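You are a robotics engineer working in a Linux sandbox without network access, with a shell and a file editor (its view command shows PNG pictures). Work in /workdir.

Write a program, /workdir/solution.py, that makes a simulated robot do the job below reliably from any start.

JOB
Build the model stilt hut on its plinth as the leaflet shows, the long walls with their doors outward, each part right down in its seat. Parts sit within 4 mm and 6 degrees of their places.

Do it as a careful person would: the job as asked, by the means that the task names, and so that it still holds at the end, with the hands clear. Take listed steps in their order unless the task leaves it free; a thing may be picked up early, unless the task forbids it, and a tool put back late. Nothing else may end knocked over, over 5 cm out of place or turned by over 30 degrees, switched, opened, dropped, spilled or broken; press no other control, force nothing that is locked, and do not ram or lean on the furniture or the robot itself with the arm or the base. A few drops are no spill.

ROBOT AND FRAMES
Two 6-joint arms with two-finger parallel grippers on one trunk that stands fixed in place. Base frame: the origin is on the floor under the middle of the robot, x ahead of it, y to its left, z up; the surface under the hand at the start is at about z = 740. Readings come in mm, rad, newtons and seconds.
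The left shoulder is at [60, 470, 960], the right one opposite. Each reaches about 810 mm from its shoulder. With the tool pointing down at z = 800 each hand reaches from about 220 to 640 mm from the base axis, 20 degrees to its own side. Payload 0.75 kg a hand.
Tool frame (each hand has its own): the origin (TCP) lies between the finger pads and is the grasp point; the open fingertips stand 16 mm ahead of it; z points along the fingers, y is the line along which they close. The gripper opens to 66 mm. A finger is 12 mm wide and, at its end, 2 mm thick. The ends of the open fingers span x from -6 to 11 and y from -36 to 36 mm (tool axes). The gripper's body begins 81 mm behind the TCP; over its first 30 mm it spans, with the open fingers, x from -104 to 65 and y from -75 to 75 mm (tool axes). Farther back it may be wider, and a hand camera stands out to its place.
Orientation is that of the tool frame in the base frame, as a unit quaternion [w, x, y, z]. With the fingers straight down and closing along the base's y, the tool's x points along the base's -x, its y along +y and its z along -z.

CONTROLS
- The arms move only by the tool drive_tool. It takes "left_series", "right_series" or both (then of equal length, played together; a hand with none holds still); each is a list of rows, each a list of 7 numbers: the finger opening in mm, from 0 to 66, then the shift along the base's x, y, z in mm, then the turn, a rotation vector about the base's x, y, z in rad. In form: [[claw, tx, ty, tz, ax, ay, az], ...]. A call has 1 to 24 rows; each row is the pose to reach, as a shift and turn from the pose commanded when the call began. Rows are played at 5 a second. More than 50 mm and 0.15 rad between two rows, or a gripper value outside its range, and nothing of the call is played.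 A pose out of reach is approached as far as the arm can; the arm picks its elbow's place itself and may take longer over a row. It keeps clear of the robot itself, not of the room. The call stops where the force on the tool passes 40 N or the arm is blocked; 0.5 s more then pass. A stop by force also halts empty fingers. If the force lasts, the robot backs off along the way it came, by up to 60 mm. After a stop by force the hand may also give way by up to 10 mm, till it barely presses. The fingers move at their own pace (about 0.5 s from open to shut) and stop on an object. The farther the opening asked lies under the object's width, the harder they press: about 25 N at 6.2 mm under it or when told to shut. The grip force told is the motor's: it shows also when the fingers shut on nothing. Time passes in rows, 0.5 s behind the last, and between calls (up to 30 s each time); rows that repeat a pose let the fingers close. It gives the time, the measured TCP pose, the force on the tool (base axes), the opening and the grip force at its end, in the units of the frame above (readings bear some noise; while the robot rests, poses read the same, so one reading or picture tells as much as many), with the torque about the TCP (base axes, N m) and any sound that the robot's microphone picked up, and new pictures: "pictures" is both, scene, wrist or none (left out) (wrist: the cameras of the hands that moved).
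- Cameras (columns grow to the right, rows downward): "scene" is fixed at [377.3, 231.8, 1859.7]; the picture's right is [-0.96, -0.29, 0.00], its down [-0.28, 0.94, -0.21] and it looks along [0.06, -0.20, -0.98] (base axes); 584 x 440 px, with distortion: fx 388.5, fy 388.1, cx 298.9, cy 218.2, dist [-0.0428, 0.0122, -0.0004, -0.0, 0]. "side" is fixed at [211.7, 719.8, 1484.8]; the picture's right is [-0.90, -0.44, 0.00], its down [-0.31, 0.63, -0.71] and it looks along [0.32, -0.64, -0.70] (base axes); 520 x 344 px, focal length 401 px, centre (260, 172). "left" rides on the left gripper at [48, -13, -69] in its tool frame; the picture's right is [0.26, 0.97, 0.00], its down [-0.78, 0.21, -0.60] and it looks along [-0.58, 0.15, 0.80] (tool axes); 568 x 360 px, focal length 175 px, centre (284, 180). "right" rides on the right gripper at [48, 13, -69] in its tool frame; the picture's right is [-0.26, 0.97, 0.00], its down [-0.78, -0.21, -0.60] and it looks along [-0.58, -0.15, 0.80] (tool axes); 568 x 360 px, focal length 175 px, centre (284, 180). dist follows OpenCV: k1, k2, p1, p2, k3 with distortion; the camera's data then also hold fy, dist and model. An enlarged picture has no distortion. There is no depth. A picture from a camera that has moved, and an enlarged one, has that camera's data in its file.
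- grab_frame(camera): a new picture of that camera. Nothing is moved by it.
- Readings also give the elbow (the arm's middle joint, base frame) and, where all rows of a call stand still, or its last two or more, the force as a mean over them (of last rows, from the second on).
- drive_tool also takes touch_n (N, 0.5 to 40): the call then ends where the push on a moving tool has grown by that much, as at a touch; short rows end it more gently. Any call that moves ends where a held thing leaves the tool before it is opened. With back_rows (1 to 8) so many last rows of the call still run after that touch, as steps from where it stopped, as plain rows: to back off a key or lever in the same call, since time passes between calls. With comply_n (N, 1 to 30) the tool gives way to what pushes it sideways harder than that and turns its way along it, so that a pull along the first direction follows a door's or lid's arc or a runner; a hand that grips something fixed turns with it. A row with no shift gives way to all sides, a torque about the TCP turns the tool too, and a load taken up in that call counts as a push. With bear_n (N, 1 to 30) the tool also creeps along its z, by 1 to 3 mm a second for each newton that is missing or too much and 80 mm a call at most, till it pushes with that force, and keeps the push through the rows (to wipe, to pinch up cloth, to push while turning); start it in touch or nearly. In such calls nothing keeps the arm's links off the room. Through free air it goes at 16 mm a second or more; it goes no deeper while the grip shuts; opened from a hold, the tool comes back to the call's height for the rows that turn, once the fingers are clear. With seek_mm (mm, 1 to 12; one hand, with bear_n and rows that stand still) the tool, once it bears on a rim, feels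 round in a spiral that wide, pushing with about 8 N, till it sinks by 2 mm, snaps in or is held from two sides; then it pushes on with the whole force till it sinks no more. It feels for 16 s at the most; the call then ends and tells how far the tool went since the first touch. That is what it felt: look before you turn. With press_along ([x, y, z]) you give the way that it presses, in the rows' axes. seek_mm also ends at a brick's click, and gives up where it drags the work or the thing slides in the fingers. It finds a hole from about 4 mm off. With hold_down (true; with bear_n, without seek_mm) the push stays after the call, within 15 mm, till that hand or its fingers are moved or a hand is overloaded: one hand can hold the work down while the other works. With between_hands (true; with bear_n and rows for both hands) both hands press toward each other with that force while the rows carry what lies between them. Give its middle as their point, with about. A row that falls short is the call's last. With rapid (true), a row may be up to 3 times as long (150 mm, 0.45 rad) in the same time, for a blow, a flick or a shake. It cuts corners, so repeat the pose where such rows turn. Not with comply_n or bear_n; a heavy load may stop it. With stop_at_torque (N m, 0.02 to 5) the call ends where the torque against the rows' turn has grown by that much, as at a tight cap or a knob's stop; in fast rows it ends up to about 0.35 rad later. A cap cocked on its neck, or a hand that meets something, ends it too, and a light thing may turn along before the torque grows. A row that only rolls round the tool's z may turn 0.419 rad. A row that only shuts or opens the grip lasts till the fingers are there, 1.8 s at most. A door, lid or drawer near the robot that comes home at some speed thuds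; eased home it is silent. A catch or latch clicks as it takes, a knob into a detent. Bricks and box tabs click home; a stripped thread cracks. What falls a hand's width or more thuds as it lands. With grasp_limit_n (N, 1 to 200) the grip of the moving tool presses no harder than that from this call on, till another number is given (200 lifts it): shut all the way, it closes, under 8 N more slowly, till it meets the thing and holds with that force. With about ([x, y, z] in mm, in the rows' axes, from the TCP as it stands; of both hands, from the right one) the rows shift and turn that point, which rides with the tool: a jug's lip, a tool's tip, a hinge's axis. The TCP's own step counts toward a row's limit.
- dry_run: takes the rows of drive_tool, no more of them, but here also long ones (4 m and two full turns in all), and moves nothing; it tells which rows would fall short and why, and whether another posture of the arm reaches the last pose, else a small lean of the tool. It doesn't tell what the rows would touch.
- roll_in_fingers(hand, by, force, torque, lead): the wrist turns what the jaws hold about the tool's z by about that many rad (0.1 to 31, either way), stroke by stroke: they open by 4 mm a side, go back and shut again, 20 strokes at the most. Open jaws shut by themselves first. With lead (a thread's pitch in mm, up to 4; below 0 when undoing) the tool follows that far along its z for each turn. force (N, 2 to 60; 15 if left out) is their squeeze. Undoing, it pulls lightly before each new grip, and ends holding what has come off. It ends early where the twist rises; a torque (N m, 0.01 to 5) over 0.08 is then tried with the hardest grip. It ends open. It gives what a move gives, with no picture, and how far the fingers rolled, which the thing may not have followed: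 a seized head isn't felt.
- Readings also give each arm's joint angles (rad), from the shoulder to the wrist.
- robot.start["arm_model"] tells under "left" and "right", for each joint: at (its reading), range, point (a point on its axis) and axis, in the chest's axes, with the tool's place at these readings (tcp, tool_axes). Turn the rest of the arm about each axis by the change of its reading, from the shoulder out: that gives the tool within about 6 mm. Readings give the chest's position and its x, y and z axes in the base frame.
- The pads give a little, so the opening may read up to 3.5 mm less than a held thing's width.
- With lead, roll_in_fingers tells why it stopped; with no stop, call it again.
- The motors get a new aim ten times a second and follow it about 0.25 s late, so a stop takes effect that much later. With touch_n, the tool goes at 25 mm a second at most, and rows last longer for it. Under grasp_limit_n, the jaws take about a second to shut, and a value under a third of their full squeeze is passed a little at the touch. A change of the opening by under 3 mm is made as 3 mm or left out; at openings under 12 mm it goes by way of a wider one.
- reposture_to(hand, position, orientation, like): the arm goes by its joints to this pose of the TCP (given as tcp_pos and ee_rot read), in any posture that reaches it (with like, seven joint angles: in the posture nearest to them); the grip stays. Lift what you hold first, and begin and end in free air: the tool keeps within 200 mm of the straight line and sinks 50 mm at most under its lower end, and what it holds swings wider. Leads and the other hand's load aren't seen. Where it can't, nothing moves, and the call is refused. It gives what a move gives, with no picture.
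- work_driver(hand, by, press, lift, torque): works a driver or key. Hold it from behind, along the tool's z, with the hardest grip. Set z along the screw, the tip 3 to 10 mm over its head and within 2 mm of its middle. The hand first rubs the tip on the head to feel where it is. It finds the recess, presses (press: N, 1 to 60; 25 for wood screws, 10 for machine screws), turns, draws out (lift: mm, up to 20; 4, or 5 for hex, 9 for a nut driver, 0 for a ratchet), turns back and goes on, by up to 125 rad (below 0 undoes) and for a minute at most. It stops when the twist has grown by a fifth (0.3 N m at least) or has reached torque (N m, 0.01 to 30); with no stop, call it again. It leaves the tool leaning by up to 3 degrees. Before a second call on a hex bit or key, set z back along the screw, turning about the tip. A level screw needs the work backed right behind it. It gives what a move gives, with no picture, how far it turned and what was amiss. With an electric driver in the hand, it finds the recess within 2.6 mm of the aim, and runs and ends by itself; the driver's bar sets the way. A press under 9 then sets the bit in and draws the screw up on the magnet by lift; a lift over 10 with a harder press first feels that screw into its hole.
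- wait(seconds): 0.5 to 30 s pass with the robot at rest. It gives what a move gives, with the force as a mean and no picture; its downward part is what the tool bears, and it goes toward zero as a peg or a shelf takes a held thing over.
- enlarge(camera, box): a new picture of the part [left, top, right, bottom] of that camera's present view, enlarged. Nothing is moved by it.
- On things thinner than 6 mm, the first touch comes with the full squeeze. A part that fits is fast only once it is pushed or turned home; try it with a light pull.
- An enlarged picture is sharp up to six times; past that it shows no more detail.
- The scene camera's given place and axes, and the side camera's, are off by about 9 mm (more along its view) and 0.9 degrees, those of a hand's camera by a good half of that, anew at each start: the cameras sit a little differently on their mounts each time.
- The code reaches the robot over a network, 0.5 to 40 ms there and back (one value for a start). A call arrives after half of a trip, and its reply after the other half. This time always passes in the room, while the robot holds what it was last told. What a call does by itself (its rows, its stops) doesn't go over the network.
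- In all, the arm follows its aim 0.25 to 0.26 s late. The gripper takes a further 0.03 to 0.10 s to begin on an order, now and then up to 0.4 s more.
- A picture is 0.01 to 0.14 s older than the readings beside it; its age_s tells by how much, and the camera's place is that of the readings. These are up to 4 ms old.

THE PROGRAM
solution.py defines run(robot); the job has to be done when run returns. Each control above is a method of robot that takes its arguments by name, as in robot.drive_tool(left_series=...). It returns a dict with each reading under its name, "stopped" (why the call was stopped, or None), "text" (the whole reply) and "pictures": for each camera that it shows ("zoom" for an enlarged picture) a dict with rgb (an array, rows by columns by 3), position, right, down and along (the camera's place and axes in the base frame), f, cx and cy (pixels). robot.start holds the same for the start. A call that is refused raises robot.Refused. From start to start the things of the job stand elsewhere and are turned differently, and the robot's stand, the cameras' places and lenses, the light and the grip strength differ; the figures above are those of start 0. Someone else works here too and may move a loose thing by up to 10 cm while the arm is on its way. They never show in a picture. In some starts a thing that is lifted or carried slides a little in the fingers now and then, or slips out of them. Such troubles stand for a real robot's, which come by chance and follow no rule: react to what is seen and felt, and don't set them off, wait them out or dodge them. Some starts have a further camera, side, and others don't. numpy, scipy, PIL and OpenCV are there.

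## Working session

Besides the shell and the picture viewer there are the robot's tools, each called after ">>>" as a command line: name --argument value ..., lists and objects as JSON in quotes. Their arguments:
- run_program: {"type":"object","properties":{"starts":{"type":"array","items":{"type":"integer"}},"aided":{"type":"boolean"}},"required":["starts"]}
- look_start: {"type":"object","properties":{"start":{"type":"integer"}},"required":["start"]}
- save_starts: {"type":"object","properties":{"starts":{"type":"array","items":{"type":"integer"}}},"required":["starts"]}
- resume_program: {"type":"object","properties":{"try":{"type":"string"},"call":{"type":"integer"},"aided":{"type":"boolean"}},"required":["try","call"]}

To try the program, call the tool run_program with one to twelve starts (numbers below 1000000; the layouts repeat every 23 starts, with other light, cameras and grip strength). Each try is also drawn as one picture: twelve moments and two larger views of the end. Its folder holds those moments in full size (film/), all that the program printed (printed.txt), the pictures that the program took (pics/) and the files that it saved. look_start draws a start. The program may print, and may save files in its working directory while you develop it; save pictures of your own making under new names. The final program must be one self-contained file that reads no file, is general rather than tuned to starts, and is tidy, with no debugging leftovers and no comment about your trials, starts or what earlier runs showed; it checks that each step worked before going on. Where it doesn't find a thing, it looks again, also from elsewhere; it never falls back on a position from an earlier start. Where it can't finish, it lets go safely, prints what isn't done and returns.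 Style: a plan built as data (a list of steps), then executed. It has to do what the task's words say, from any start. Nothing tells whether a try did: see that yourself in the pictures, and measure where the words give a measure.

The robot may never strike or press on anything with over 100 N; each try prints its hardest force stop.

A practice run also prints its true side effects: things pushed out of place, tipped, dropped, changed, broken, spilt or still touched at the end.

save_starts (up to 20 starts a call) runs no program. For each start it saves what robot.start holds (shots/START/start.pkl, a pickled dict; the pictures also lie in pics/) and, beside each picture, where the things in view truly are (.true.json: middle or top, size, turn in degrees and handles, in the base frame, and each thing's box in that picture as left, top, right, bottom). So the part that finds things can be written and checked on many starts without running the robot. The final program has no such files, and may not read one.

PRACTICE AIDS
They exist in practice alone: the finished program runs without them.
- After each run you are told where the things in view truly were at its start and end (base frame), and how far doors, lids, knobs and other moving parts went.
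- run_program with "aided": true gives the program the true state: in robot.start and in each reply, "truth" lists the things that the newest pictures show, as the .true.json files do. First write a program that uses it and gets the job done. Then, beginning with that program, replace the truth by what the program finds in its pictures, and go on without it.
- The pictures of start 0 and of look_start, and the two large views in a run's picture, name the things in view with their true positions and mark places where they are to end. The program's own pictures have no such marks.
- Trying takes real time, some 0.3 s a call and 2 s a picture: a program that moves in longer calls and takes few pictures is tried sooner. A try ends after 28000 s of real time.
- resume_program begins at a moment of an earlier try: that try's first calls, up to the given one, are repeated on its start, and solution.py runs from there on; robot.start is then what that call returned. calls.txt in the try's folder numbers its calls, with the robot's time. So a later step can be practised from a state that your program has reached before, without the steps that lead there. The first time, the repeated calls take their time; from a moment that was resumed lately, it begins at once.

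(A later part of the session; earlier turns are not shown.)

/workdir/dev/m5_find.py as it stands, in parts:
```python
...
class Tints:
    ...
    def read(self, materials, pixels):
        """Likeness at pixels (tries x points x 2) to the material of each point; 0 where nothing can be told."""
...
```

```bash
cd /workdir && cat dev/m10_choose.py
```

```text
from m9_hand import *
# ---------------------------------------------------------------- choosing how to carry a part

Carry = collections.namedtuple("Carry", "cost hand part grasp entry width place seat tilt", defaults=[None] * 7 + [np.eye(4)])
NO_CARRY = Carry(np.inf)
RELAY_COST, AWKWARD = 3.0, 8.0


def cheapest(carries):
    return min([NO_CARRY, *carries], key=lambda carry: carry.cost)


def carry_by(cost, hand, part, grasps, row, place, seat=None):
    return Carry(cost, hand, part, grasps.tools[row], grasps.entries[row], grasps.widths[row], place, seat)


@functools.cache
def upright_grasps(kind):
    return Grasps.of(kind, [STANDING]).suited(STANDING)


def grasps_between(kind, first, second):
    """The grasps that take a part as it lies at a first pose and put it down as at a second."""
    if max(lean_of(first), lean_of(second)) < 8 * DEG:
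        return upright_grasps(kind)
    return Grasps.of(kind, [first, second], 0.5).suited(first, 0.5).suited(second, 0.2, kind == "flag" and second is STANDING)


def turn_about(angle, pivot, axis):
    return pose(pivot, rot(angle * axis)) @ pose(-pivot)


def teeterings(kind, first):
    """Tilts about an edge of its base from which a part sinks back onto it, each with the grasps that get it there from a first pose."""
    shape = SHAPES[kind]
    for outward in np.array(SIDES + ENDS, float):
        pivot, axis = outward * (shape.corners[shape.corners[:, 2] < 0.1] @ outward).max(), np.cross(UP, outward)
        for angle in math.atan2((pivot - shape.centre) @ outward, shape.centre[2]) - np.array([10, 22, 38]) * DEG:
            tilt = turn_about(angle, pivot, axis)
            grasps = grasps_between(kind, first, STANDING @ tilt)
            for sunk in (turn_about(share * angle, pivot, axis) for share in (0.8, 0.6, 0.4)):
                grasps = grasps.some(clear_of_itself(kind, STANDING @ sunk, inverse(sunk) @ tilt @ grasps.tools, grasps.widths + 9))
            if angle > 15 * DEG and len(grasps):
                yield tilt, grasps


@functools.cache
def stopovers(kind):
    """The resting poses from which a part can be stood upright, with the carries that takes and the grasps for the first."""
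    found, waiting = [(STANDING, 0, upright_grasps(kind))], dict(enumerate(RESTS[kind][1:]))
    for goal, carries, _ in found:
        for i, rest in list(waiting.items()):
            grasps = grasps_between(kind, rest, goal)
            if len(grasps):
                found.append((waiting.pop(i), carries + 1, grasps.varied()))
    for rest in waiting.values():
        ways = [grasps for _, grasps in teeterings(kind, rest)]
        found += [(rest, 3, ways[0].joined(ways[1:]).varied())] if ways else []
    return found


@functools.cache
def seating_tools():
    """For each seat, the tool poses in the plinth's frame that the hut leaves room for at its turn, and their costs."""
    plinth = Body("plinth", SHAPES["plinth"], upright(500, 0, TABLE_Z))
    built, found = [plinth], []
    for stage in leaflet_stages():
        relief = Relief(built)
        for seat in stage:
            grasps, variants = upright_grasps(seat.kind), np.array(seat.variants[:1 if seat.kind == "stilt" else 2])
            tools = (variants[:, None] @ grasps.tools).reshape(-1, 4, 4)
            fingers = placed_fingers(plinth.world @ tools, np.tile(np.minimum(grasps.widths + 5, WIDEST), len(variants)))
            lift = np.maximum(relief.lift(fingers, 2, 1.0), relief.lift(placed(plinth.world @ tools, PALM_POINTS[1]), 8, 4))
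            found.append((seat, tools[lift <= seat.spare], (np.tile(grasps.costs, len(variants)) + 0.5 * (lift > 0))[lift <= seat.spare]))
        built += [Body(seat.kind, SHAPES[seat.kind], seat.place, plinth) for seat in stage]
    return found


def dragged(place, point, shift):
    """Where the plinth ends up when one of its points is dragged by a shift; it rubs on the table at its corners."""
    for _ in range(10):
        swing = np.cross(UP, place[:3, :3] @ point)
        turn = swing @ shift / 10 / (SHAPES["plinth"].radius ** 2 + swing @ swing)
        place = pose(place[:3, 3] + shift / 10 - turn * swing, rot_z(turn) @ place[:3, :3])
    return place


def in_place(origin, place, share):
    """Whether the plinth is within this share of how far it may be moved and turned."""
    gap = gap_between(origin, place)
    return norm(gap[:3]) < 50 * share and abs(gap[5]) < 30 * DEG * share


def pushing_tools(outward):
    """Tool poses in the plinth's frame with both fingertips at the middle of its side that faces this way."""
    aheads = [(-math.sin(tilt) * outward - math.cos(tilt) * UP, way * np.cross(UP, outward)) for tilt in TILTS[2:6] for way in BOTH]
    rotations = np.array([np.array([np.cross(closing, ahead), closing, ahead]).T for ahead, closing in aheads])
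    return poses_of(outward * (SHAPES["plinth"].high + 4) + 0.5 * PLINTH_TOP * UP - rotations @ TIP, rotations)


class Planner:
    def __init__(self, site, hands):
        self.site, self.hands, self.whim = site, hands, 0.0
        self.random = np.random.default_rng(0)

    def takes(self, part, rest, relief, askew, grasps=None):
        """For each hand that has any, the priced grasps that take a part from where it is and can put it down in a resting pose."""
        grasps = grasps or grasps_between(part.name, part.world, rest)
        if askew:
            grasps = grasps.joined([grasps.askew(part.world, s * lean * DEG, s * twist * DEG)
                                    for lean, twist in ((10, 0), (18, 0), (0, 14), (0, 26)) for s in BOTH])
        costs = {hand: rate_tools(hand, relief, part.world @ grasps.entries, grasps.widths + 9, 30, 1.5)[0] for hand in self.hands if len(grasps)}
        return {hand: grasps.priced(cost + self.whim * self.random.random(len(cost))) for hand, cost in costs.items() if np.isfinite(cost).any()}

    def seatings(self, hand, relief, seat, tools, widths, caution=1.0):
        """For each of some grasps: the cost of seating a part with it, the variant of the seat, and the height to let go at."""
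        tools = (self.site.plinth.world @ np.array(seat.variants))[:, None] @ tools
        rated = rate_tools(hand, relief, tools.reshape(-1, 4, 4), np.tile(widths + 5, len(tools)), seat.depth + 12, seat.spare, caution)
        costs, lifts = (a.reshape(len(tools), -1) for a in rated)
        variants = costs.argmin(0)
        return costs.min(0), variants, lifts[variants, np.arange(len(variants))]

    def finals(self, seat, relief):
        """For each hand that has any, the priced grasps with which it can fill a seat."""
        grasps = upright_grasps(seat.kind)
        finals = {hand: grasps.priced(self.seatings(hand, relief, seat, grasps.tools, grasps.widths)[0]) for hand in self.hands}
        return {hand: grasps.varied() for hand, grasps in finals.items() if len(grasps)}

    def free_places(self, part, rest, avoid=(), on_plinth=False):
        """Poses in which a part could rest on the table or on the plinth, well clear of all else."""
        base, low, high = ((shifted(self.site.plinth.world, PLINTH_TOP * UP), (-85, -80), (85, 80)) if on_plinth
                           else (self.site.table.world, (-280, -480), (120, 480)))
        x, y, yaw = self.random.uniform((*low, -math.pi), (*high, math.pi), (12000, 3)).T
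        middle = apply(rest, part.shape.centre) * (1, 1, 0) + (0, 0, TABLE_Z)
        places = base @ poses_of(np.c_[x, y, 0 * x], Rotation.from_rotvec(np.outer(yaw, UP)).as_matrix()) @ shifted(rest, -middle)
        relief = Relief([thing for thing in self.site.things if thing is not part] + list(avoid))
        points = np.vstack([part.shape.start[::3], 0.4 * part.shape.start[::8] + 0.6 * part.shape.middle])
        return places[relief.heights(placed(places, points), 12).max(1) < base[2, 3] + 1][:3000]

    def brink(self, part, places):
        """The cost of places near the table's edges, where a part that slips would fall to the floor."""
        table = self.site.table
        middles = placed(inverse(table.world) @ places, part.shape.centre[None])[:, 0, :2]
        return 2.5 * np.square(np.maximum(1 - (table.shape.high[:2] - abs(middles)).min(1) / 130, 0))

    def best_at(self, places, relief, options):
        """For each place, the cheapest of the hands' grasps there: its cost, hand and row. Without a relief only reach counts."""
        best = np.full((3, len(places)), np.inf)
        for hand, grasps in options.items():
            tools = places[:, None] @ grasps.tools
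            costs = strain(hand, tools) + grasps.costs
            rows = np.nonzero(np.isfinite(costs) & (costs <= np.sort(costs, axis=1)[:, :6][:, -1:]))
            if relief and len(rows[0]):
                costs[:] = np.inf
                costs[rows] = grasps.costs[rows[1]] + rate_tools(hand, relief, tools[rows], grasps.widths[rows[1]] + 9, 30)[0]
            better = costs.min(1) < best[0]
            best[:, better] = np.array([costs.min(1), np.full(len(places), self.hands.index(hand)), costs.argmin(1)])[:, better]
        return best

    def relay(self, part, places, relief, takes, later, gives):
        """The best carry that puts a part down where, in a later relief, a hand can take it with one of the grasps that it gives on with."""
        rough = self.best_at(places, None, takes)[0] + self.best_at(places, None, gives)[0] + self.brink(part, places)
        places = places[np.argsort(rough)[:min(150, np.isfinite(rough).sum())]]
        first, second = self.best_at(places, relief, takes), self.best_at(places, later, gives)
        costs = first[0] + second[0] + self.brink(part, places)
        if not np.isfinite(costs).any():
            return NO_CARRY
        i = costs.argmin()
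        hand = self.hands[int(first[1, i])]
        return carry_by(costs[i], hand, part, takes[hand], int(first[2, i]), places[i])

    def relays(self, part, relief, finals, askew, limit=np.inf, avoid=()):
        """The best carry under a limit of cost that begins to stand a part where a hand can take it with a final grasp."""
        best, last = NO_CARRY, min(grasps.costs.min() for grasps in finals.values())
        for rest, carries, onward in stopovers(part.name)[:1 if lean_of(part.world) < 8 * DEG else None]:
            gives, later = ({hand: onward for hand in self.hands}, last + 2 * RELAY_COST * carries) if carries else (finals, 0)
            takes = {hand: grasps.varied() for hand, grasps in self.takes(part, rest, relief, askew).items()}
            least = sum(min((grasps.costs.min() for grasps in side.values()), default=np.inf) for side in (takes, gives))
            if least + later + RELAY_COST < min(limit, best.cost):
                carry = self.relay(part, self.free_places(part, rest, avoid), relief, takes, relief, gives)
                best = cheapest([best, carry._replace(cost=carry.cost + later + RELAY_COST)])
        for tilt, grasps in teeterings(part.name, part.world) if lean_of(part.world) > 100 * DEG else ():
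            takes = {hand: grasps.varied() for hand, grasps in self.takes(part, None, relief, False, grasps).items()}
            if takes:
                carry = self.relay(part, self.free_places(part, STANDING, avoid) @ tilt, relief, takes, relief, takes)
                best = cheapest([best, carry._replace(cost=carry.cost + last + 3 * RELAY_COST + 5 * lean_of(tilt), tilt=tilt)])
        return best

    def toward(self, seat, parts):
        """The best next carry toward filling a seat with one of these parts."""
        best, reliefs = NO_CARRY, {part: self.hands[0].relief(part) for part in parts}
        for askew in (False, True):
            for part, relief in reliefs.items():
                for hand, grasps in self.takes(part, STANDING, relief, askew).items():
                    costs, variants, _ = self.seatings(hand, relief, seat, grasps.tools, grasps.widths)
                    row = (costs + grasps.costs).argmin()
                    best = cheapest([best, carry_by(costs[row] + grasps.costs[row], hand, part, grasps, row, seat.variants[variants[row]], seat)])
            for part, relief in reliefs.items() if best.cost > RELAY_COST + 1 else ():
                finals = self.finals(seat, relief)
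                if finals:
                    best = cheapest([best, self.relays(part, relief, finals, askew, best.cost)])
            if best.cost < AWKWARD:
                break
        return best

    def aside(self, part, avoid=()):
        """The best carry that takes a part off where it is."""
        finals = {hand: upright_grasps(part.name).varied() for hand in self.hands}
        avoid = [*avoid, Body(part.name, part.shape, part.world)]
        return self.relays(part, self.hands[0].relief(part), finals, True, avoid=avoid)

    def awkward_seats(self, seats):
        """Plays the building through on the map: the seats that would be hard to fill, with the parts and things there by then."""
        site, things, found = self.site, self.site.things, []
        site.things = list(things)
        for seat in seats:
            parts = [part for part in site.named(seat.kind) if part in things]
            carry = self.toward(seat, parts)
            if parts and carry.cost > AWKWARD:
                found.append((seat, parts, list(site.things), carry.cost))
            site.things = [thing for thing in site.things if thing is not (carry.part or next(iter(parts), None))]
            site.things.append(Body(seat.kind, SHAPES[seat.kind], seat.place, site.plinth))
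        site.things = things
        return found

    def ready(self, seat, part, things):
        """The best carry that lays a part ready for a time when these things stand there, and the best one by way of the plinth."""
        relief, later = self.hands[0].relief(part), Relief([thing for thing in things if thing is not part] + [PLATFORM])
        takes = {hand: grasps.varied() for hand, grasps in self.takes(part, STANDING, relief, True).items()}
        finals = self.finals(seat, later)
        onward = {hand: upright_grasps(part.name).varied() for hand in finals if hand not in takes}
        return (self.relay(part, self.free_places(part, STANDING), relief, takes, later, finals),
                self.relay(part, self.free_places(part, STANDING, on_plinth=True), relief, takes, relief, onward))

    def refuge(self, hand):
        """The best free place for what a hand holds."""
        part, relief, options = hand.held, hand.relief(), []
        for rest in RESTS[part.name]:
            places = self.free_places(part, rest)[:400]
            costs = rate_tools(hand, relief, places @ inverse(part.local), np.full(len(places), hand.width + 9), 45, 10.0)[0]
            costs += 3 * (rest is not STANDING) + self.brink(part, places) + np.linalg.norm(places[:, :2, 3] - part.middle[:2], axis=1) / 200
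            options.append((costs.min(), places[costs.argmin()]))
        cost, place = min(options, key=lambda option: option[0])
        if np.isinf(cost):
            raise Trouble(f"there is no place to put the {part.name} down")
        return place

    def pointings(self, point, backs, opening, rise):
        """Hands and tool poses, the best first, that have the fingertips at a point, or so far back from it."""
        tools = np.concatenate([pointing_at(point) @ pose((0, 0, -back)) for back in backs])
        relief, away = self.hands[0].relief(), np.repeat(backs, len(POINTINGS)) / 60
        costs = [rate_tools(hand, relief, tools, np.full(len(tools), opening), rise)[0] + away for hand in self.hands]
        costs = np.ravel(costs) + (0.5 + self.whim) * self.random.random(2 * len(tools))
        return [(self.hands[i // len(tools)], tools[i % len(tools)]) for i in np.argsort(costs)[:min(16, np.isfinite(costs).sum())]]

    def stroke(self, part):
        """The best stroke of the fingertips that pushes a part along to where it is easier to take."""
        with_it, without, strokes = self.hands[0].relief(), self.hands[0].relief(part), []
        points, centre = apply(part.world, part.shape.start), apply(part.world, part.shape.centre)

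        def plight(shift):
            crowded = np.mean([(without.heights(points + shift, margin) > TABLE_Z).mean() for margin in (0, 12, 28)])
            return 10 * crowded + norm((centre + shift - HANDOVER.middle)[:2]) / 50 + 2 * self.brink(part, shifted(part.world, shift)[None])[0]

        for heading, length in itertools.product(range(0, 360, 20), (35, 70)):
            along, aside, _ = ((points - centre) @ rot_z(heading * DEG)).T
            way, met = rot_z(heading * DEG)[:, 0], abs(aside) < 10
            start, shift = centre + (along[met].min(initial=0) - 14) * way, (length + 14) * way
            start[2] = without.heights(np.linspace(start, start + shift, 30), 7).max() + 5
            blocked = without.lift(points + np.linspace(8 * way, length * way, 8)[:, None], 0, 0).max() > 3
            if blocked or start[2] > points[met, 2].max(initial=0) - 4 or plight(length * way) > plight(0 * way):
                continue
            tools, openings = pointing_at(start), np.full(len(POINTINGS), 10.0)
            after = plight(length * way) + self.whim * self.random.random()
            for hand in self.hands:
                costs = rate_tools(hand, with_it, tools, openings, 45)[0]
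                for share in (0.5, 1.0) if np.isfinite(costs).any() else ():
                    costs += rate_tools(hand, without, pose(share * shift) @ tools, openings, 45)[0]
                strokes.append(Carry(costs.min() + after, hand, part, inverse(part.world) @ tools[costs.argmin()], None, 10.0, shift))
        return cheapest(strokes)

    # ---- the plinth's place

    def detours(self, kind):
        """What each hand pays for having parts of a kind passed to it."""
        parts = [part for part in self.site.named(kind) if part.parent is not self.site.plinth]
        takers = {hand for part in parts for hand in self.takes(part, STANDING, self.hands[0].relief(part), False)}
        return {hand: (hand not in takers) * (RELAY_COST - 1 + SHAPES[kind].radius / 40) for hand in self.hands}

    def reach_cost(self, place, detours):
        """How awkward some seats are to fill with the plinth at a place, the worst ones counting most."""
        costs = [min((np.maximum(strain(hand, place @ tools), strain(hand, raised(place @ tools, seat.depth + 12))) + costs).min() + detour
                     for hand, detour in detours[seat.label].items()) for seat, tools, costs in seating_tools() if seat.label in detours]
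        return float(np.linalg.norm(np.minimum(costs, 20), 3))

    def handles(self):
        """For each hand, the grasps by which it can drag the plinth at its pegs."""
        plinth, grasps = self.site.plinth, upright_grasps("plinth")
        grasps, relief = grasps.priced((placed(grasps.tools, PAD_MIDDLE[None])[:, 0, 2] - PLINTH_TOP) / 15), self.hands[0].relief(plinth)
        return {hand: grasps.priced(rate_tools(hand, relief, plinth.world @ grasps.tools, grasps.widths + 9, 30)[0]) for hand in self.hands}

    def haul_by(self, handles, point, shift):
        """The best of the handles at a point of the plinth for dragging it by a shift."""
        plinth, hauls = self.site.plinth, []
        for hand, grasps in handles.items():
            there = np.linalg.norm((placed(grasps.tools, PAD_MIDDLE[None])[:, 0] - point)[:, :2], axis=1) < 12
            tools = pose(shift) @ plinth.world @ grasps.tools
            grasps = grasps.priced(np.where(there, np.maximum(strain(hand, tools), strain(hand, raised(tools, 30))), np.inf))
            if len(grasps):
                hauls.append(carry_by(grasps.costs.min(), hand, plinth, grasps, grasps.costs.argmin(), (point, shift)))
        return cheapest(hauls)

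    def swept(self, point, shift):
        """Where the plinth passes, with some room round it, as a point of it is dragged by a shift."""
        return [Body("room", SWEPT, dragged(self.site.plinth.world, point, share * shift)) for share in (0.5, 1.0)]

    def nearer(self, origin, seats):
        """The haul that best brings some seats within easy reach, if one is worth making and can be made good again."""
        plinth, site, by_kind = self.site.plinth, self.site, {kind: self.detours(kind) for kind in {seat.kind for seat in seats}}
        detours = {seat.label: by_kind[seat.kind] for seat in seats}
        best, handles = NO_CARRY._replace(cost=self.reach_cost(plinth.world, detours) - 0.6), self.handles()
        self.was = best.cost  # dev
        for length, peg, heading in itertools.product((21, 42, 64, 85, 105), BOAT_PEGS + STAIR_PEGS, range(120, 241, 10)):
            point, shift = np.r_[peg, PLINTH_TOP], rot_z(heading * DEG) @ (length, 0, 0)
            place, room = dragged(plinth.world, point, shift), self.swept(point, shift)[-1]
            cost = 4.0 * (not in_place(origin, place, 0.9)) + abs(gap_between(origin, place)[5])
            cost += 0.6 * sum(common_area(room, thing) > 0 for thing in site.named(*KIT))
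            if (cost + 4 < best.cost and not any(common_area(room, thing) for thing in site.named("rack", "leaflet"))
                    and apply(inverse(site.table.world), room.corners)[:, 0].min() > SHAPES["table"].low[0] - 10):
                haul = self.haul_by(handles, point, shift)
                cost += 0.15 * haul.cost + self.reach_cost(place, detours)
                if cost < best.cost and abs(gap_between(origin, place)[5]) < 20 * DEG:
                    best = haul._replace(cost=cost)
        return best if best.hand else NO_CARRY

    def homeward(self, origin):
        """The push on a side of the plinth that best takes it back toward where it stood."""
        plinth, pushes = self.site.plinth, []
        relief, back = self.hands[0].relief(plinth), gap_between(plinth.world, origin)[:3]
        for hand, outward in itertools.product(self.hands, np.array(SIDES + ENDS, float)):
            way, tools = plinth.world[:3, :3] @ -outward, pushing_tools(outward)
            length = back @ way - 20
            for thing in self.site.named("rack", "leaflet"):
                while length > 5 and common_area(thing, Body("room", SWEPT, shifted(plinth.world, length * way))):
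                    length -= 4
            costs = rate_tools(hand, relief, plinth.world @ tools, np.full(len(tools), WIDEST), 45)[0]
            costs += strain(hand, pose(length * way) @ plinth.world @ tools) + norm(back - length * way) / 2
            if length > 5:
                pushes.append(Carry(costs.min(), hand, plinth, tools[costs.argmin()], None, None, length * way))
        return cheapest(pushes)
```

```bash
cd /workdir && awk '/^STEP 13/{f=1} f' runs/054_start131/log.txt | head -70 | cut -c1-210 | sed -E 's/ +/ /g'; for s in 118 122 124 125 126 129 130 131 132 133 135; do echo -n "$s: "; awk '/^STEP 13/{f=1} /^STEP 14/{f=0} f' runs/054_start$s/log.txt | grep -E "rests|^==" | head -3| sed -E 's/ +/ /g; s/cost [0-9.]+//' | tr '\n' ' ' | cut -c1-220; echo; done
```

```text
STEP 13 art_8_(deck) call 394
== front deck board left cost 3.0 tilt 12.0 at [-3.62 0. 17.4 ] t 438.8
 alone 0.99 [-0.7 -0.74 0.01 -0. 0. 0.09]
 #63 look t521
 each []
 look deck [ 0.99 388.48] vote 0.98 all [0. 0.] bias [ 0.02 -0.04 0.11 0.03 0.02 0.01] sd [1.2 1.19 0.05 0.05 0.05 0.31]
 planks True 36 [0.162, 0.199, 0.235]
 hover 0.32 7.71
 hover 0.65 3.41
 hover 2.14 -2.23
 hover 0.65 0.22
 alone 0.98 [ 0.08 -0.18 -0.02 0. -0. -0.08]
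 #64 look t524
 each []
 look deck [ 0.98 392.48] vote 0.97 all [0. 0.] bias [ 0.05 -0.11 -0.15 0.04 0.03 0. ] sd [0.95 0.94 0.05 0.05 0.05 0.31]
 planks True 32 [0.204, 0.227, 0.276]
 hover 0.64 7.16
 hover 0.73 3.25
 hover 0.25 -0.26
 lower 3.74 [-1.02 -0.01 3.46] [-0.09 0.19 0.1 ] [-3.1 1.8 3.5] None
 lower 0.45 [-0.64 0.08 0.53] [-0.13 0.1 0. ] [-2.6 1. 3.3] None
 gripped 55.0 56.3 [ 0.71 0.07 -0.3 0. 0. 0. ]
 alone 0.93 [-0.36 -0.13 0.08 0.4 0.24 -0.03]
 #65 look t536
 each []
 look deck [ 0.94 291.2 ] vote 0.94 all [ 0.89 348.12] bias [-0.03 -0.38 0.11 0.02 -0.11 0.02] sd [0.15 0.05 0.16 0.5 0.24 0.1 ]
 in hand [-0.36 -0.13 0.08 0.32 0.26 -0.02]
 hover 1.42 2.06
 hover 0.88 -1.28
 alone 0.92 [ 0.03 -0.03 0.03 0.09 0.09 0.02]
 #66 look t539
 each [('beam', True, 0.52, 15)]
 look deck [ 0.92 198.68] vote 0.95 all [ 0.87 254.72] bias [ 0.34 -0.29 0.32 0. -0.41 0.03] sd [0.11 0.04 0.14 0.46 0.2 0.08]
 in hand [-0.33 -0.16 0.11 0.39 0.34 -0.01]
 hover 0.43 1.4
 lower 3.8 [-0.46 -0.36 3.35] [ 0.32 1.06 -0.11] [-7.2 9.1 0.6] None
 lower 0.4 [-0.09 0.19 -0.42] [ 0.68 1.11 -0.13] [-8.1 11.1 1. ] None
 peck [0. 0.] [-0.06 0.2 12.08] 12.13
 lower -0.0 [-0.31 0.56 -2.68] [ 0.5 0.95 -0.09] [ 3.4 -4.1 2.8] None
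 alone 0.97 [ 0. -0.03 -0.01 -0.01 0.17 0.03]
 #67 look t545
 each [('beam', True, 0.56, 12)]
 look deck [ 0.97 181.96] vote 0.95 all [ 0.92 247.2 ] bias [ 0.25 -0.09 0.52 0.16 -0.4 0.14] sd [0.14 0.06 0.21 0.46 0.31 0.11]
 in hand [-0.33 -0.18 0.09 0.39 0.51 0.01]
 rests 6.8 seen [[-0.5, 0.2, 5.8], [-0.5, 0.3, 7.2]] lift 9.45
 alone 0.63 [ 0.36 1.83 0.51 -0.36 -0.84 0.44]
 alone 0.64 [ 0.76 1.44 2.54 -1.94 -2.17 0.2 ]
 alone 0.57 [ 0.23 2.52 -3.44 -1.32 -9.59 -1.22]
 #68 look t553
 each [('deck', True, 0.11, 136), ('beam', True, 0.12, 19), ('beam', True, 0.17, 35), ('end', False, 0.4, 11)]
 look deck [ 0.65 170. ] vote 0.95 all [ 0.48 374.2 ] bias [ 0.25 -0.09 0.52 0.16 -0.4 0.14] sd [0.54 0.29 0.64 0.93 0.59 0.22]
 seated 0.65 [ 0.37 1.12 0.35 -0.25 -0.93 0.43]
== suspect back deck board
 alone 0.36 [-0.02 -4.32 -3.26 -0.35 0.76 -1. ]
 alone 0.54 [ 0.39 -0.47 -16.94 -4.59 -1.22 -0.45]
 alone 0.59 [ 1.54 -1.35 -8.15 -19.68 -10.95 -6.26]
 #69 look t565
 each [('deck', True, 0.02, 153), ('beam', True, 0.15, 193), ('beam', True, 0.06, 112)]
 look deck [ 0.6 189.36] vote -0.24 all [ 0.49 919.2 ] bias [0. 0. 0. 0. 0. 0.] sd [0.57 0.58 1.58 1.99 0.99 0.45]
 seated 0.6 [ -0.07 -0.2 -18.27 -3.58 -3.23 -1.21]
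 alone 0.1 [-0.4 -0.42 2.64 0.09 1.35 -0.4 ]
 alone 0.16 [ 0.06 -1.82 4.17 -9.02 1.95 -0.63]
 alone 0.11 [-5.43 -0.86 3.8 1.5 1.08 -3.57]
 #70 look t573
 each [('deck', True, 0.03, 83), ('beam', True, 0.44, 61), ('beam', True, 0.07, 53)]
 look deck [ 0.2 263.24] vote -0.39 all [ 0.5 351.28] bias [0. 0. 0. 0. 0. 0.] sd [0.6 0.44 0.6 0.83 0.62 0.42]
 seated 0.2 [0. 0. 0. 0. 0. 0.]
 alone 0.09 [-0. -0.14 2.58 0.29 0.97 -0.16]
 alone 0.18 [ 0.44 -0.64 15.28 -8.34 -5.42 -2.08]
 alone 0.27 [ 9.64 -4.67 -8.98 5.06 -17.02 -4.98]
118: == front deck board left  tilt 23.0 at [-22.48 0. 18.8 ] t 431.8  rests 9.58 seen [[-0.0, -0.3, 10.0], [-0.0, -0.9, 9.0]] lift 11.2 

122: == front deck board left  tilt 12.0 at [ 0.29 0. 18.38] t 431.3  rests 9.58 seen [[0.1, 0.3, 9.7], [0.1, 0.1, 10.1]] lift 10.44 

124: == front deck board left  tilt 40.0 at [-24.81 0. 18.18] t 548.6  rests 14.04 seen [[1.6, 2.0, 13.1], [1.6, 2.6, 15.0]] lift 9.56  rests 9.15 seen [[0.5, 0.3, 8.2], [0.5, 0.3, 10.8]] lift 9.58 

125: == RELAY deck left  tilt 129.0 at [-36.76 0. -9.28] FROM 179 TO 77 t 808.3  rests -0.99 == RELAY deck left  tilt 128.46 at [36.48 0. -5.72] FROM 179 TO 77 t 843.8 

126: == front deck board left  tilt 23.0 at [33.08 0. 18.8 ] t 564.9  rests 10.7 seen [[1.2, 0.2, 10.5], [1.2, 0.6, 10.7]] lift 10.47 

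129: == front deck board left  tilt 32.0 at [-27.14 0. 16.17] t 463.4 == examine deck [509.21 109.62 740. ] == front deck board left  tilt 40.0 at [-6.67 0. 15.16] t 535.7 

130: == front deck board left  tilt 32.0 at [-5.94 0. 16.17] t 504.8  rests 10.68 seen [[0.4, 0.1, 10.1], [0.4, 0.0, 12.1]] lift 10.67 

131: == front deck board left  tilt 12.0 at [-3.62 0. 17.4 ] t 438.8  rests 6.8 seen [[-0.5, 0.2, 5.8], [-0.5, 0.3, 7.2]] lift 9.45 == suspect back deck board 

132: == back deck board left  tilt 23.0 at [-4.97 0. 16.96] t 423.9  rests 10.63 seen [[-0.3, -0.4, 10.2], [-0.3, -0.1, 11.0]] lift 10.1 

133: == front deck board left  tilt 12.0 at [-0.29 0. 18.38] t 404.1  rests 7.38 seen [[-0.8, -0.0, 7.4], [-0.8, 0.1, 7.4]] lift 9.94 == examine deck [478.3 87.27 825.8 ] 

135: == front deck board left  tilt 23.0 at [-1.28 0. 18.8 ] t 446.6  rests 8.53 seen [[0.1, 0.3, 13.6], [-0.3, 0.1, 5.6]] lift 10.48  rests 10.75 seen [[-0.8, -0.5, 11.1], [-0.8, -0.6, 10.6]] lift 11.2 
```

```bash
cd /workdir && cat > dev/t61.py <<'E'
import re,glob,numpy as np,collections
nums=lambda s:[float(x) for x in re.findall(r'-?\d+\.?\d*(?:e-?\d+)?',s)]
over=collections.defaultdict(list); rel=[]
for f in sorted(glob.glob('runs/0[45]*/log.txt')):
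    lab=''
    for l in open(f):
        if l.startswith('== '): lab=l.split(' cost')[0][3:]
        if l.startswith('  lower'):
            v=nums(l); over['all'].append(v[3]-v[0])
        if l.startswith('  peck') and 'deck' in lab: over['deckpeck'].append(nums(l)[-1])
        if l.startswith('  rests') and 'deck' in lab and 'seen' in l:
            v=nums(l)
            if v[-1]>2: rel.append((f[5:-8],v[0],v[3],v[6],v[-1]))
for k,v in over.items(): print(k,len(v),np.percentile(v,[0,0.1,1,5,25,50,75,95]).round(1))
for r in sorted(rel,key=lambda r:r[1])[:14]: print(r)
print(len(rel))
E
python3 dev/t61.py
```

```text
all 7499 [-9.4 -6.1 -3.1 -1.3  0.1  1.5  3.2  6. ]
deckpeck 70 [ 6.8  6.8  7.7  9.1 10.9 12.2 12.9 16.1]
('051_start92', 6.78, 6.0, 6.4, 9.0)
('054_start131', 6.8, 5.8, 7.2, 9.45)
('054_start133', 7.38, 7.4, 7.4, 9.94)
('044_start47', 7.51, 7.6, 7.9, 7.85)
('054_start125', 7.98, 8.1, 8.0, 9.95)
('045_start69', 8.11, 8.1, 8.5, 8.53)
('054_start133', 8.14, 8.6, 7.5, 9.7)
('048_start56', 8.42, 8.7, 7.7, 10.39)
('054_start135', 8.53, 13.6, 5.6, 10.48)
('048_start1010', 8.9, 8.5, 8.3, 10.47)
('054_start124', 9.15, 8.2, 10.8, 9.58)
('048_start65', 9.31, 9.1, 9.5, 9.92)
('045_start48', 9.4, 9.5, 9.7, 8.51)
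('046_start54', 9.5, 8.3, 9.9, 10.02)
32
```

```bash
cd /workdir && cat > dev/t61.py <<'E'
import re,glob,numpy as np,collections
nums=lambda s:[float(x) for x in re.findall(r'-?\d+\.?\d*(?:e-?\d+)?',s)]
n=0
for f in sorted(glob.glob('runs/05*/log.txt')):
    lab=''; L=open(f).read().split('\n')
    for i,l in enumerate(L):
        if l.startswith('== '): lab=l.split(' cost')[0][3:]
        if l.startswith('  lower'):
            v=nums(l)
            if v[3]-v[0]<-3.6:
                n+=1
                if n<22: print(f[5:-8],lab,'|',' | '.join(re.sub(r' +',' ',x).replace('None','').replace('lower','L') for x in L[i-1:i+1])[:230])
print(n)
E
python3 dev/t61.py
```

```text
051_start104 RAKE roof right |  hover 0.44 0.4 |  L 15.4 [-2.91 -0.17 11. ] [-0.61 -0.31 -0.34] [-13.1 -2.3 4.8] 
051_start104 RAKE roof right |  L 15.4 [-2.91 -0.17 11. ] [-0.61 -0.31 -0.34] [-13.1 -2.3 4.8]  |  L 7.99 [-1.79 0.66 4.35] [-0.37 -0.68 -0.32] [-0.7 0.1 2.3] 
051_start108 left end wall right |  hover 0.45 1.07 |  L 7.27 [-0.15 -1.04 2.99] [-0.42 0.27 0.04] [-6.1 -9.1 0.6] 
051_start92 left end wall right |  L 5.98 [0.67 0.29 6.56] [-0.87 0.54 0.58] [-9.6 -8.2 2.4]  |  L 2.98 [ 0.92 -1.01 -1.12] [-1.19 0.65 0.29] [6.7 4.9 1.7] 
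051_start92 left end wall right |  L 15.96 [ 0.56 -1.12 12.93] [-0.97 0.64 0.1 ] [7.5 6.6 0.7]  |  L 10.07 [-0.28 -1.48 5.96] [-0.92 0.78 -0. ] [9.4 7.4 2.1] 
051_start92 left end wall right |  L 10.07 [-0.28 -1.48 5.96] [-0.92 0.78 -0. ] [9.4 7.4 2.1]  |  L 3.1 [-0.53 -1.38 -4.01] [-0.6 0.24 -0.2 ] [17.5 13.9 0.1] 
054_start124 back right stilt right |  hover 0.91 -0.09 |  L 3.91 [-0.95 -1.46 0.23] [-0.86 -0.15 -0.36] [ -7.9 -14.3 3.1] 
054_start124 right end wall right |  hover 0.66 -0.89 |  L 5.31 [-0.59 -0.08 1.03] [-0.43 1.42 -0.18] [ 9.4 10.1 2.1] 
054_start124 right end wall right |  L 26.93 [ 0.11 0.53 28.65] [-0.43 1.3 -0.36] [1.5 2.1 2. ]  |  L 23.93 [-1.03 -0.72 14.5 ] [-0.79 1.6 -0.24] [13. 13.6 1.8] 
054_start124 left end wall right |  L 6.45 [-0.81 0.3 4.9 ] [0.17 0.95 0.21] [ 7. 10.5 1.4]  |  L 1.99 [-1.3 -1.32 -2.63] [-0.11 1.04 0.09] [ 8. 12.9 0.5] 
054_start124 left end wall right |  L 6.22 [-0.66 -0.08 6.37] [0.7 0.57 0.24] [1.7 4. 1.9]  |  L 3.22 [-1.16 -0.22 -0.48] [0.53 0.5 0.61] [-2.7 -3.6 -0.8] 
054_start124 left roof half right |  L 1.53 [0.84 0.84 4.05] [ 0.12 -0.22 0.24] [-0.8 -1.9 1.6]  |  L -0.0 [ 0.44 0.4 -3.69] [0.19 0.11 0.1 ] [12.7 6.9 1.5] 
054_start125 RELAY stairs left |  L 3.28 [ 0.56 -0.73 5.07] [-0.32 -0.83 -0.29] [ 2.9 -2.5 1.5]  |  L 0.28 [-0.81 1.16 -6.05] [ 0.13 -0.49 -0.2 ] [-1.5 0.5 3.7] 
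054_start126 front deck board left |  hover 1.09 0.42 |  L 2.82 [-1.33 1.18 -1.81] [-0.05 1.24 -0.25] [-14.4 14.7 -0.1] 
054_start126 left railing right |  hover 1.48 0.06 |  L 2.06 [-1.61 -0.81 -2.72] [-0.37 0.21 -0.35] [ 8.6 13.1 -1.5] 
054_start126 RELAY stairs left |  hover 1.09 0.17 |  L 4.17 [-1.28 0.86 -0.65] [ 0.31 0.13 -0.08] [-13.5 4.7 1.8] 
054_start130 left end wall right |  peck [0. 0.] [ 0.89 -1.19 42.59] 42.6 |  L 39.6 [-1.25 -1.87 35.31] [ 0.38 -0.07 -0.02] [10.6 15. -0.4] 
054_start132 right end wall right |  peck [0. 0.] [ 0.27 0.72 39.48] 39.58 |  L 14.68 [-0.56 -0.87 9.19] [-0.4 0.5 0.34] [13.1 14.8 -1.5] 
054_start132 right end wall right |  L 14.68 [-0.56 -0.87 9.19] [-0.4 0.5 0.34] [13.1 14.8 -1.5]  |  L 6.3 [-0.51 -1.34 2.69] [-0.5 0.47 0.39] [16.3 18.5 0.8] 
054_start133 left end wall left |  L 24.25 [ 0.97 -1.1 26.41] [0.35 0.51 0.05] [-2.1 2.8 2.5]  |  L 21.25 [-0.92 0.32 17.53] [0.43 0.68 0.03] [ 4. -3.7 3.2] 
054_start133 right roof half right |  hover 0.54 -0.46 |  L 1.94 [-0.64 -0.44 -3.14] [-0.56 0.39 -0.01] [4.5 7.5 0.9] 
21
```

```bash
cd /workdir && awk '/^STEP 17/{f=1} f' runs/054_start130/log.txt | grep -vE "alone|each|planks" | head -48 | tail -38| cut -c1-170 | sed -E 's/ +/ /g; s/None//'; sed -n '1,40p' dev/t43.py; grep -c . runs/054_start130/calls.jsonl
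```

```text
 hover 0.67 0.09
 lower 4.09 [-0.68 -0.34 4. ] [-0.44 0.37 0.06] [-1.8 -0.9 4.6] 
 lower 1.03 [-0.53 -0.36 -0.12] [-0.49 0.38 0. ] [-1.5 -0.3 4.5] 
 gripped 12.9 13.9 [-0.48 -0.55 0.22 0.01 -0.01 0. ]
 #98 look t854
 look end [ 0.89 144.16] vote 0.83 all [ 0.79 645.92] bias [ 0.21 0.28 -0.12 -0.04 -0.13 -0.02] sd [0.23 0.69 0.48 0.87 0.3 0.33]
 in hand [ 0.94 0.47 -0.05 0.22 -0.9 0.27]
 hover 0.4 1.8
 hover 0.73 -1.33
 #99 look t857
 look end [ 0.92 141.32] vote 0.81 all [ 0.78 618.64] bias [ 0.24 0.14 -0.19 -0. -0.24 0.02] sd [0.18 0.55 0.4 0.7 0.23 0.26]
 in hand [ 1.07 0.34 -0.15 0.01 -1.07 0.37]
 hover 0.39 2.68
 hover 0.63 -0.85
 lower 5.35 [0.4 0.2 5.28] [-0.08 0.7 -0.32] [-3.2 -5.2 2.2] 
 lower 2.35 [ 1.39 -0.23 3.03] [-0.12 0.38 -0.46] [2.1 2. 3.4] 
 lower -0.0 [ 1.17 -0.14 1.84] [-0.11 0.41 -0.49] [1.2 1.4 3. ] 
 lower -1.5 [0.97 0.21 0.85] [-0.02 0.4 -0.54] [0.5 1.7 4.3] 
 lower -3.0 [ 1.15 0.62 -0.54] [ 0.02 0.35 -0.46] [0.2 1.5 3.9] 
 peck [0. 0.] [-0.62 1.1 42.26] 42.29
 lower 39.29 [ 1.08 0.49 42.06] [-0.03 0.35 -0.45] [1. 0.8 3.9] 
 lower 36.29 [ 0.06 -0.57 35.95] [-0.13 0.45 -0.59] [2.3 2. 4. ] 
 lower 32.99 [ 0.1 -0.2 33.97] [ 0.01 0.41 -0.56] [0.6 1.1 4.1] 
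 lower 29.99 [-0.91 -0.69 29.75] [-0.13 0.49 -0.36] [0.2 1.2 4. ] 
 lower 26.8 [ 0.06 0.44 26.51] [-0.08 0.22 -0.46] [2.3 1.9 2.2] 
 lower 23.53 [-0.09 0.43 23.09] [ 0.01 0.14 -0.47] [3.2 3.5 2.7] 
 lower 20.1 [-1.23 0.5 19.87] [ 0.04 0.15 -0.61] [1.8 3.7 3.6] 
 lower 16.89 [-0.47 0.55 19.25] [ 0.02 -0.12 -0.42] [1.5 2.7 3.6] 
 lower 13.89 [ 0.01 1.06 17.77] [ 0.06 -0.18 -0.36] [ 0.6 -0.5 3.1] 
 lower 10.89 [ 0.5 1.41 13.16] [-0.04 -0.18 -0.27] [-0.3 0. 3.9] 
 lower 7.89 [0.92 0.37 9.69] [-0.48 -0.26 -0.38] [-0.6 0.1 2.2] 
 lower 4.89 [1.01 0. 7.88] [-0.52 -0.37 -0.35] [-2.2 -3.6 2.6] 
 lower 1.89 [2.24 1.4 7.59] [-0.15 -0.79 -0.41] [4.6 7.9 9. ] 
 lower -1.11 [2.1 1.2 7.47] [ 0.2 -1.27 -0.24] [ 5.8 8.2 12. ] 
 #100 look t914
 look end [ 0.93 133.16] vote 0.86 all [ 0.73 683.92] bias [-0.15 0.69 0.39 0.11 0.05 -0.04] sd [0.19 0.6 0.39 0.75 0.23 0.26]
 in hand [ 1.08 0.27 -0.03 -0.1 -1.07 0.31]
 rests 7.33 seen [[-0.4, 1.4, 6.2], [0.4, 1.4, 7.7]] lift 0.0
"load a checkpoint offline"
import sys,time; sys.path.insert(0,'/workdir/dev')
from m11_build import *
import harness,tracing; tracing.quiet[0]=True
class Dummy:
    class Refused(Exception): pass
def ck(run,step): return harness.load(Dummy(),'/workdir/runs/%s/ck%02d.pkl'%(run,step))[0]
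def top(b,name,extra=()):
    k=1.0; im=np.full((760,1400,3),255,np.uint8); P=lambda p:np.c_[700-p[:,1],900-p[:,0]].astype(np.int32)
    for t in [b.site.table]+sorted(b.site.things,key=lambda t:t.middle[2])+list(extra):
        h=cv2.convexHull(P(t.corners)); c=PALETTE[t.shape.solids[0].material][::-1].tolist()
        if t in extra: cv2.polylines(im,[h],True,(255,0,255),1)
        else: cv2.fillConvexPoly(im,h,c); cv2.polylines(im,[h],True,(0,0,0),1)
    cv2.imwrite('/workdir/v/'+name,im)
if __name__=='__main__':
    b=ck('044_start46',12); p=b.planner; s=b.site
    print(s.table.world[:3,3],yaw_of(s.table.world)/DEG,s.plinth.world[:3,3])
    seat=b.in_order(b.stages)[0]; part=s.named('deck')[0]; relief=b.hands[0].relief(part)
    fin=p.finals(seat,relief)
    for h,g in fin.items(): print(h.name,g.costs,[round(lean_of(-t)/DEG) for t in g.tools])
    pl=p.free_places(part,STANDING); print(len(pl))
    takes={h:g.varied() for h,g in p.takes(part,STANDING,relief,False).items()}
    a=p.best_at(pl,relief,takes)[0]; c=p.best_at(pl,relief,fin)[0]; ok=np.isfinite(a+c); print(np.isfinite(a).sum(),np.isfinite(c).sum(),ok.sum(),np.sort((a+c)[ok])[:20])
    top(b,'a.png',[Body('deck',part.shape,m) for m in pl[ok][:40]])
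1509
```

```bash
cd /workdir && cat dev/zm.py; awk '/^STEP 17/{f=1} f' runs/054_start130/log.txt | grep -E "^==" | head -3; python3 dev/zm.py a.jpg 2 1.0 054_start130 99 100 99w 100w; ls -la v/a.jpg
```

```text
"zm.py out cols scale run ids... : montage of the zoom halves of fit overlays"
import sys,glob,cv2,numpy as np
out,cols,k,run=sys.argv[1],int(sys.argv[2]),float(sys.argv[3]),sys.argv[4]; ims=[]
for a in sys.argv[5:]:
    if not a.rstrip('wb').isdigit(): run=a; continue
    im=cv2.imread(glob.glob('runs/%s*/fits/%03d_*'%(run,int(a.rstrip('wb'))))[0]); h,w=im.shape[:2]
    if w>1000 and 'look' in glob.glob('runs/%s*/fits/%03d_*'%(run,int(a.rstrip('wb'))))[0]: im=im[:360,:568] if a.endswith('w') else im[:,568:]
    im=cv2.resize(im,None,fx=k,fy=k,interpolation=cv2.INTER_CUBIC if k>1 else cv2.INTER_AREA); cv2.putText(im,a,(4,16),0,.55,(255,0,255),2); ims.append(im)
H=max(i.shape[0] for i in ims); W=max(i.shape[1] for i in ims); ims=[np.pad(i,((0,H-i.shape[0]),(0,W-i.shape[1]),(0,0))) for i in ims]
ims+=[0*ims[0]]*(-len(ims)%cols); cv2.imwrite('v/'+out,np.vstack([np.hstack(ims[i:i+cols]) for i in range(0,len(ims),cols)]),[cv2.IMWRITE_JPEG_QUALITY,90])
== left end wall right cost 1.58 tilt 23.0 at [ 0.   -4.97 49.76]   t 692.7
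== examine end [476.12 -30.37 842.17]
== suspect front long wall
-rw-r--r-- 1 agent agent 186602 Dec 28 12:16 v/a.jpg
```

View /workdir/v/a.jpg

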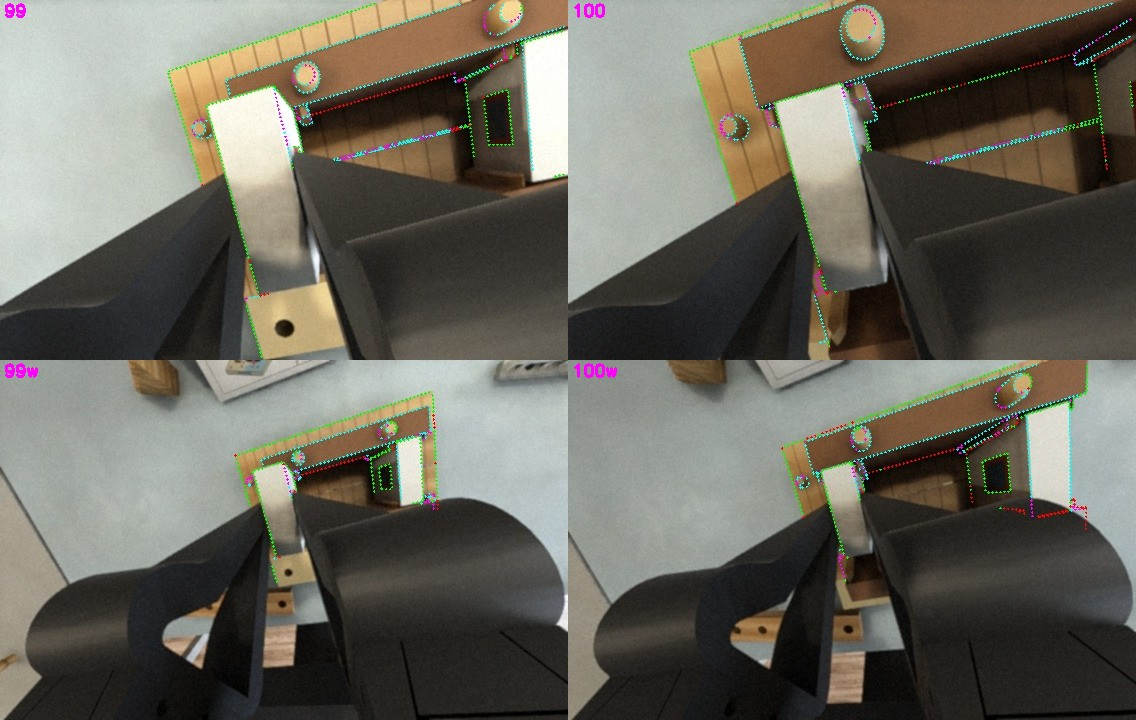

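```bash
cd /workdir && cat > dev/t61.py <<'E'
import re,glob,numpy as np,collections
nums=lambda s:[float(x) for x in re.findall(r'-?\d+\.?\d*(?:e-?\d+)?',s)]
rows=[]
for f in sorted(glob.glob('runs/0[45]*/log.txt')):
    lab=''; L=open(f).read().split('\n')
    for i,l in enumerate(L):
        if l.startswith('== '): lab=l.split(' cost')[0][3:]
        if l.startswith('  rests') and 'end wall' in lab and 'seen' in l:
            v=nums(l); nx=next((x for x in L[i+1:] if x.startswith(('  seated','  rests','TROUBLE'))),'')
            rows.append((v[-1],f[5:-8],v[0],round((v[2]+v[5])/2,1),re.sub(r' +',' ',nx)[:60]))
print(len(rows))
for r in sorted(rows):
    if r[0]>1 or r[2]>1.5: print(*r)
print(np.percentile([abs(r[3]) for r in rows],[50,75,90,97]))
E
python3 dev/t61.py; ls runs/054_start130
```

```text
54
0.0 048_start1010 51.73 -1.2  rests 0.46 seen [[0.4, -1.0, -0.2], [0.4, -1.0, -0.2]] lift
0.0 054_start130 7.33 1.4  seated 0.94 [-0.04 0.47 8.64 -1.28 0.63 -0.54]
9.73 048_start68 6.57 -0.7  seated 0.95 [ 0.2 0.08 -0.15 -0.11 0.01 0.27]
10.35 054_start118 8.18 -1.1  seated 0.96 [ 0.15 -0.1 0.43 -0.03 -0.44 0.09]
10.56 054_start118 38.67 -1.8  rests 8.18 seen [[-0.1, -1.1, 8.3], [-0.6, -1.1, 8.3]] lift
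10.72 054_start118 47.26 -2.5  rests 38.67 seen [[0.0, -1.8, 38.5], [-0.1, -1.8, 38.6]] li
11.12 048_start55 11.25 1.5  seated 0.94 [ 0.98 -0.24 0.88 0.68 -0.9 -0.15]
12.8 054_start135 11.01 0.2  seated 0.96 [-0.12 -0.21 0.48 0.28 0.32 0.14]
13.17 048_start1002 10.54 0.2  seated 0.96 [-0.37 -0.11 0.69 0.23 0.06 -0.11]
13.9 054_start133 10.23 0.4  seated 0.97 [-0.15 0.21 0.65 -0.59 0.33 0.06]
14.48 054_start132 14.62 0.4  seated 0.97 [ 0.47 -0.16 0.6 0.11 -0.19 0.37]
15.21 054_start133 38.84 0.1  rests 10.23 seen [[-0.7, 0.4, 9.9], [-0.2, 0.4, 10.7]] lift
15.31 051_start104 13.34 -0.1  seated 0.94 [ 0.9 -0.25 0.29 0.3 -0.68 -0.39]
16.01 045_start48 15.17 -0.8  seated 0.94 [-0.19 0.08 -0.22 0.3 -0.24 -0.28]
16.05 054_start124 15.61 -0.3  seated 0.99 [-0.01 -0.01 -0.03 0.25 0.04 -0.62]
16.19 048_start56 16.22 -0.5  seated 0.95 [ 0.42 0.24 -0.11 -0.07 -0.57 0.29]
16.29 048_start1010 15.76 0.5  seated 0.96 [-0.34 0.44 0.21 -0.63 0.09 -0.5 ]
16.51 054_start126 15.25 -0.2  seated 0.96 [ 0.02 -0.35 0.64 0.46 -0.26 -0.08]
17.17 046_start51 17.28 -0.1  seated 0.87 [-0.57 -0.25 0.59 0.23 0.18 -0.2 ]
17.23 046_start52 17.81 -0.2  seated 0.95 [-0.15 0.13 0.45 0.02 -0.58 -0.07]
19.23 051_start92 15.3 0.1  seated 0.97 [-0.59 0.16 0.4 -0.05 -0.17 -0.06]
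21.9 054_start132 19.61 0.4  seated 0.93 [ 0.29 0.33 0.07 -0.47 0.1 0.67]
22.23 051_start108 19.71 0.2  seated 0.98 [-0.02 0.49 0.53 -0.61 -0.18 0.14]
24.39 048_start68 22.29 0.5  seated 0.94 [-0.23 -0.51 0.19 0.75 0.44 0.24]
24.89 051_start92 22.53 -0.0  seated 1.0 [ 0.04 0.22 0.83 -0.41 0.09 -0.06]
34.89 051_start108 34.99 -0.6  seated 0.96 [ 0.59 0.14 0.66 -0.39 -0.29 -0.2 ]
38.0 051_start104 38.54 -1.2  seated 0.96 [-0.4 -0.75 0.33 -0.37 -0.29 0.15]
[0.5   1.1   1.57  1.941]
calls.jsonl
calls.txt
ck00.pkl
ck01.pkl
ck02.pkl
ck03.pkl
ck04.pkl
ck05.pkl
ck06.pkl
ck07.pkl
ck08.pkl
ck09.pkl
ck10.pkl
ck11.pkl
ck12.pkl
ck13.pkl
ck14.pkl
ck15.pkl
ck16.pkl
ck17.pkl
ck18.pkl
ck19.pkl
ck20.pkl
ck21.pkl
ck22.pkl
ck23.pkl
ck24.pkl
ck25.pkl
ck26.pkl
ck27.pkl
film
film.png
fits
log.txt
pics
printed.txt
solution.py
```

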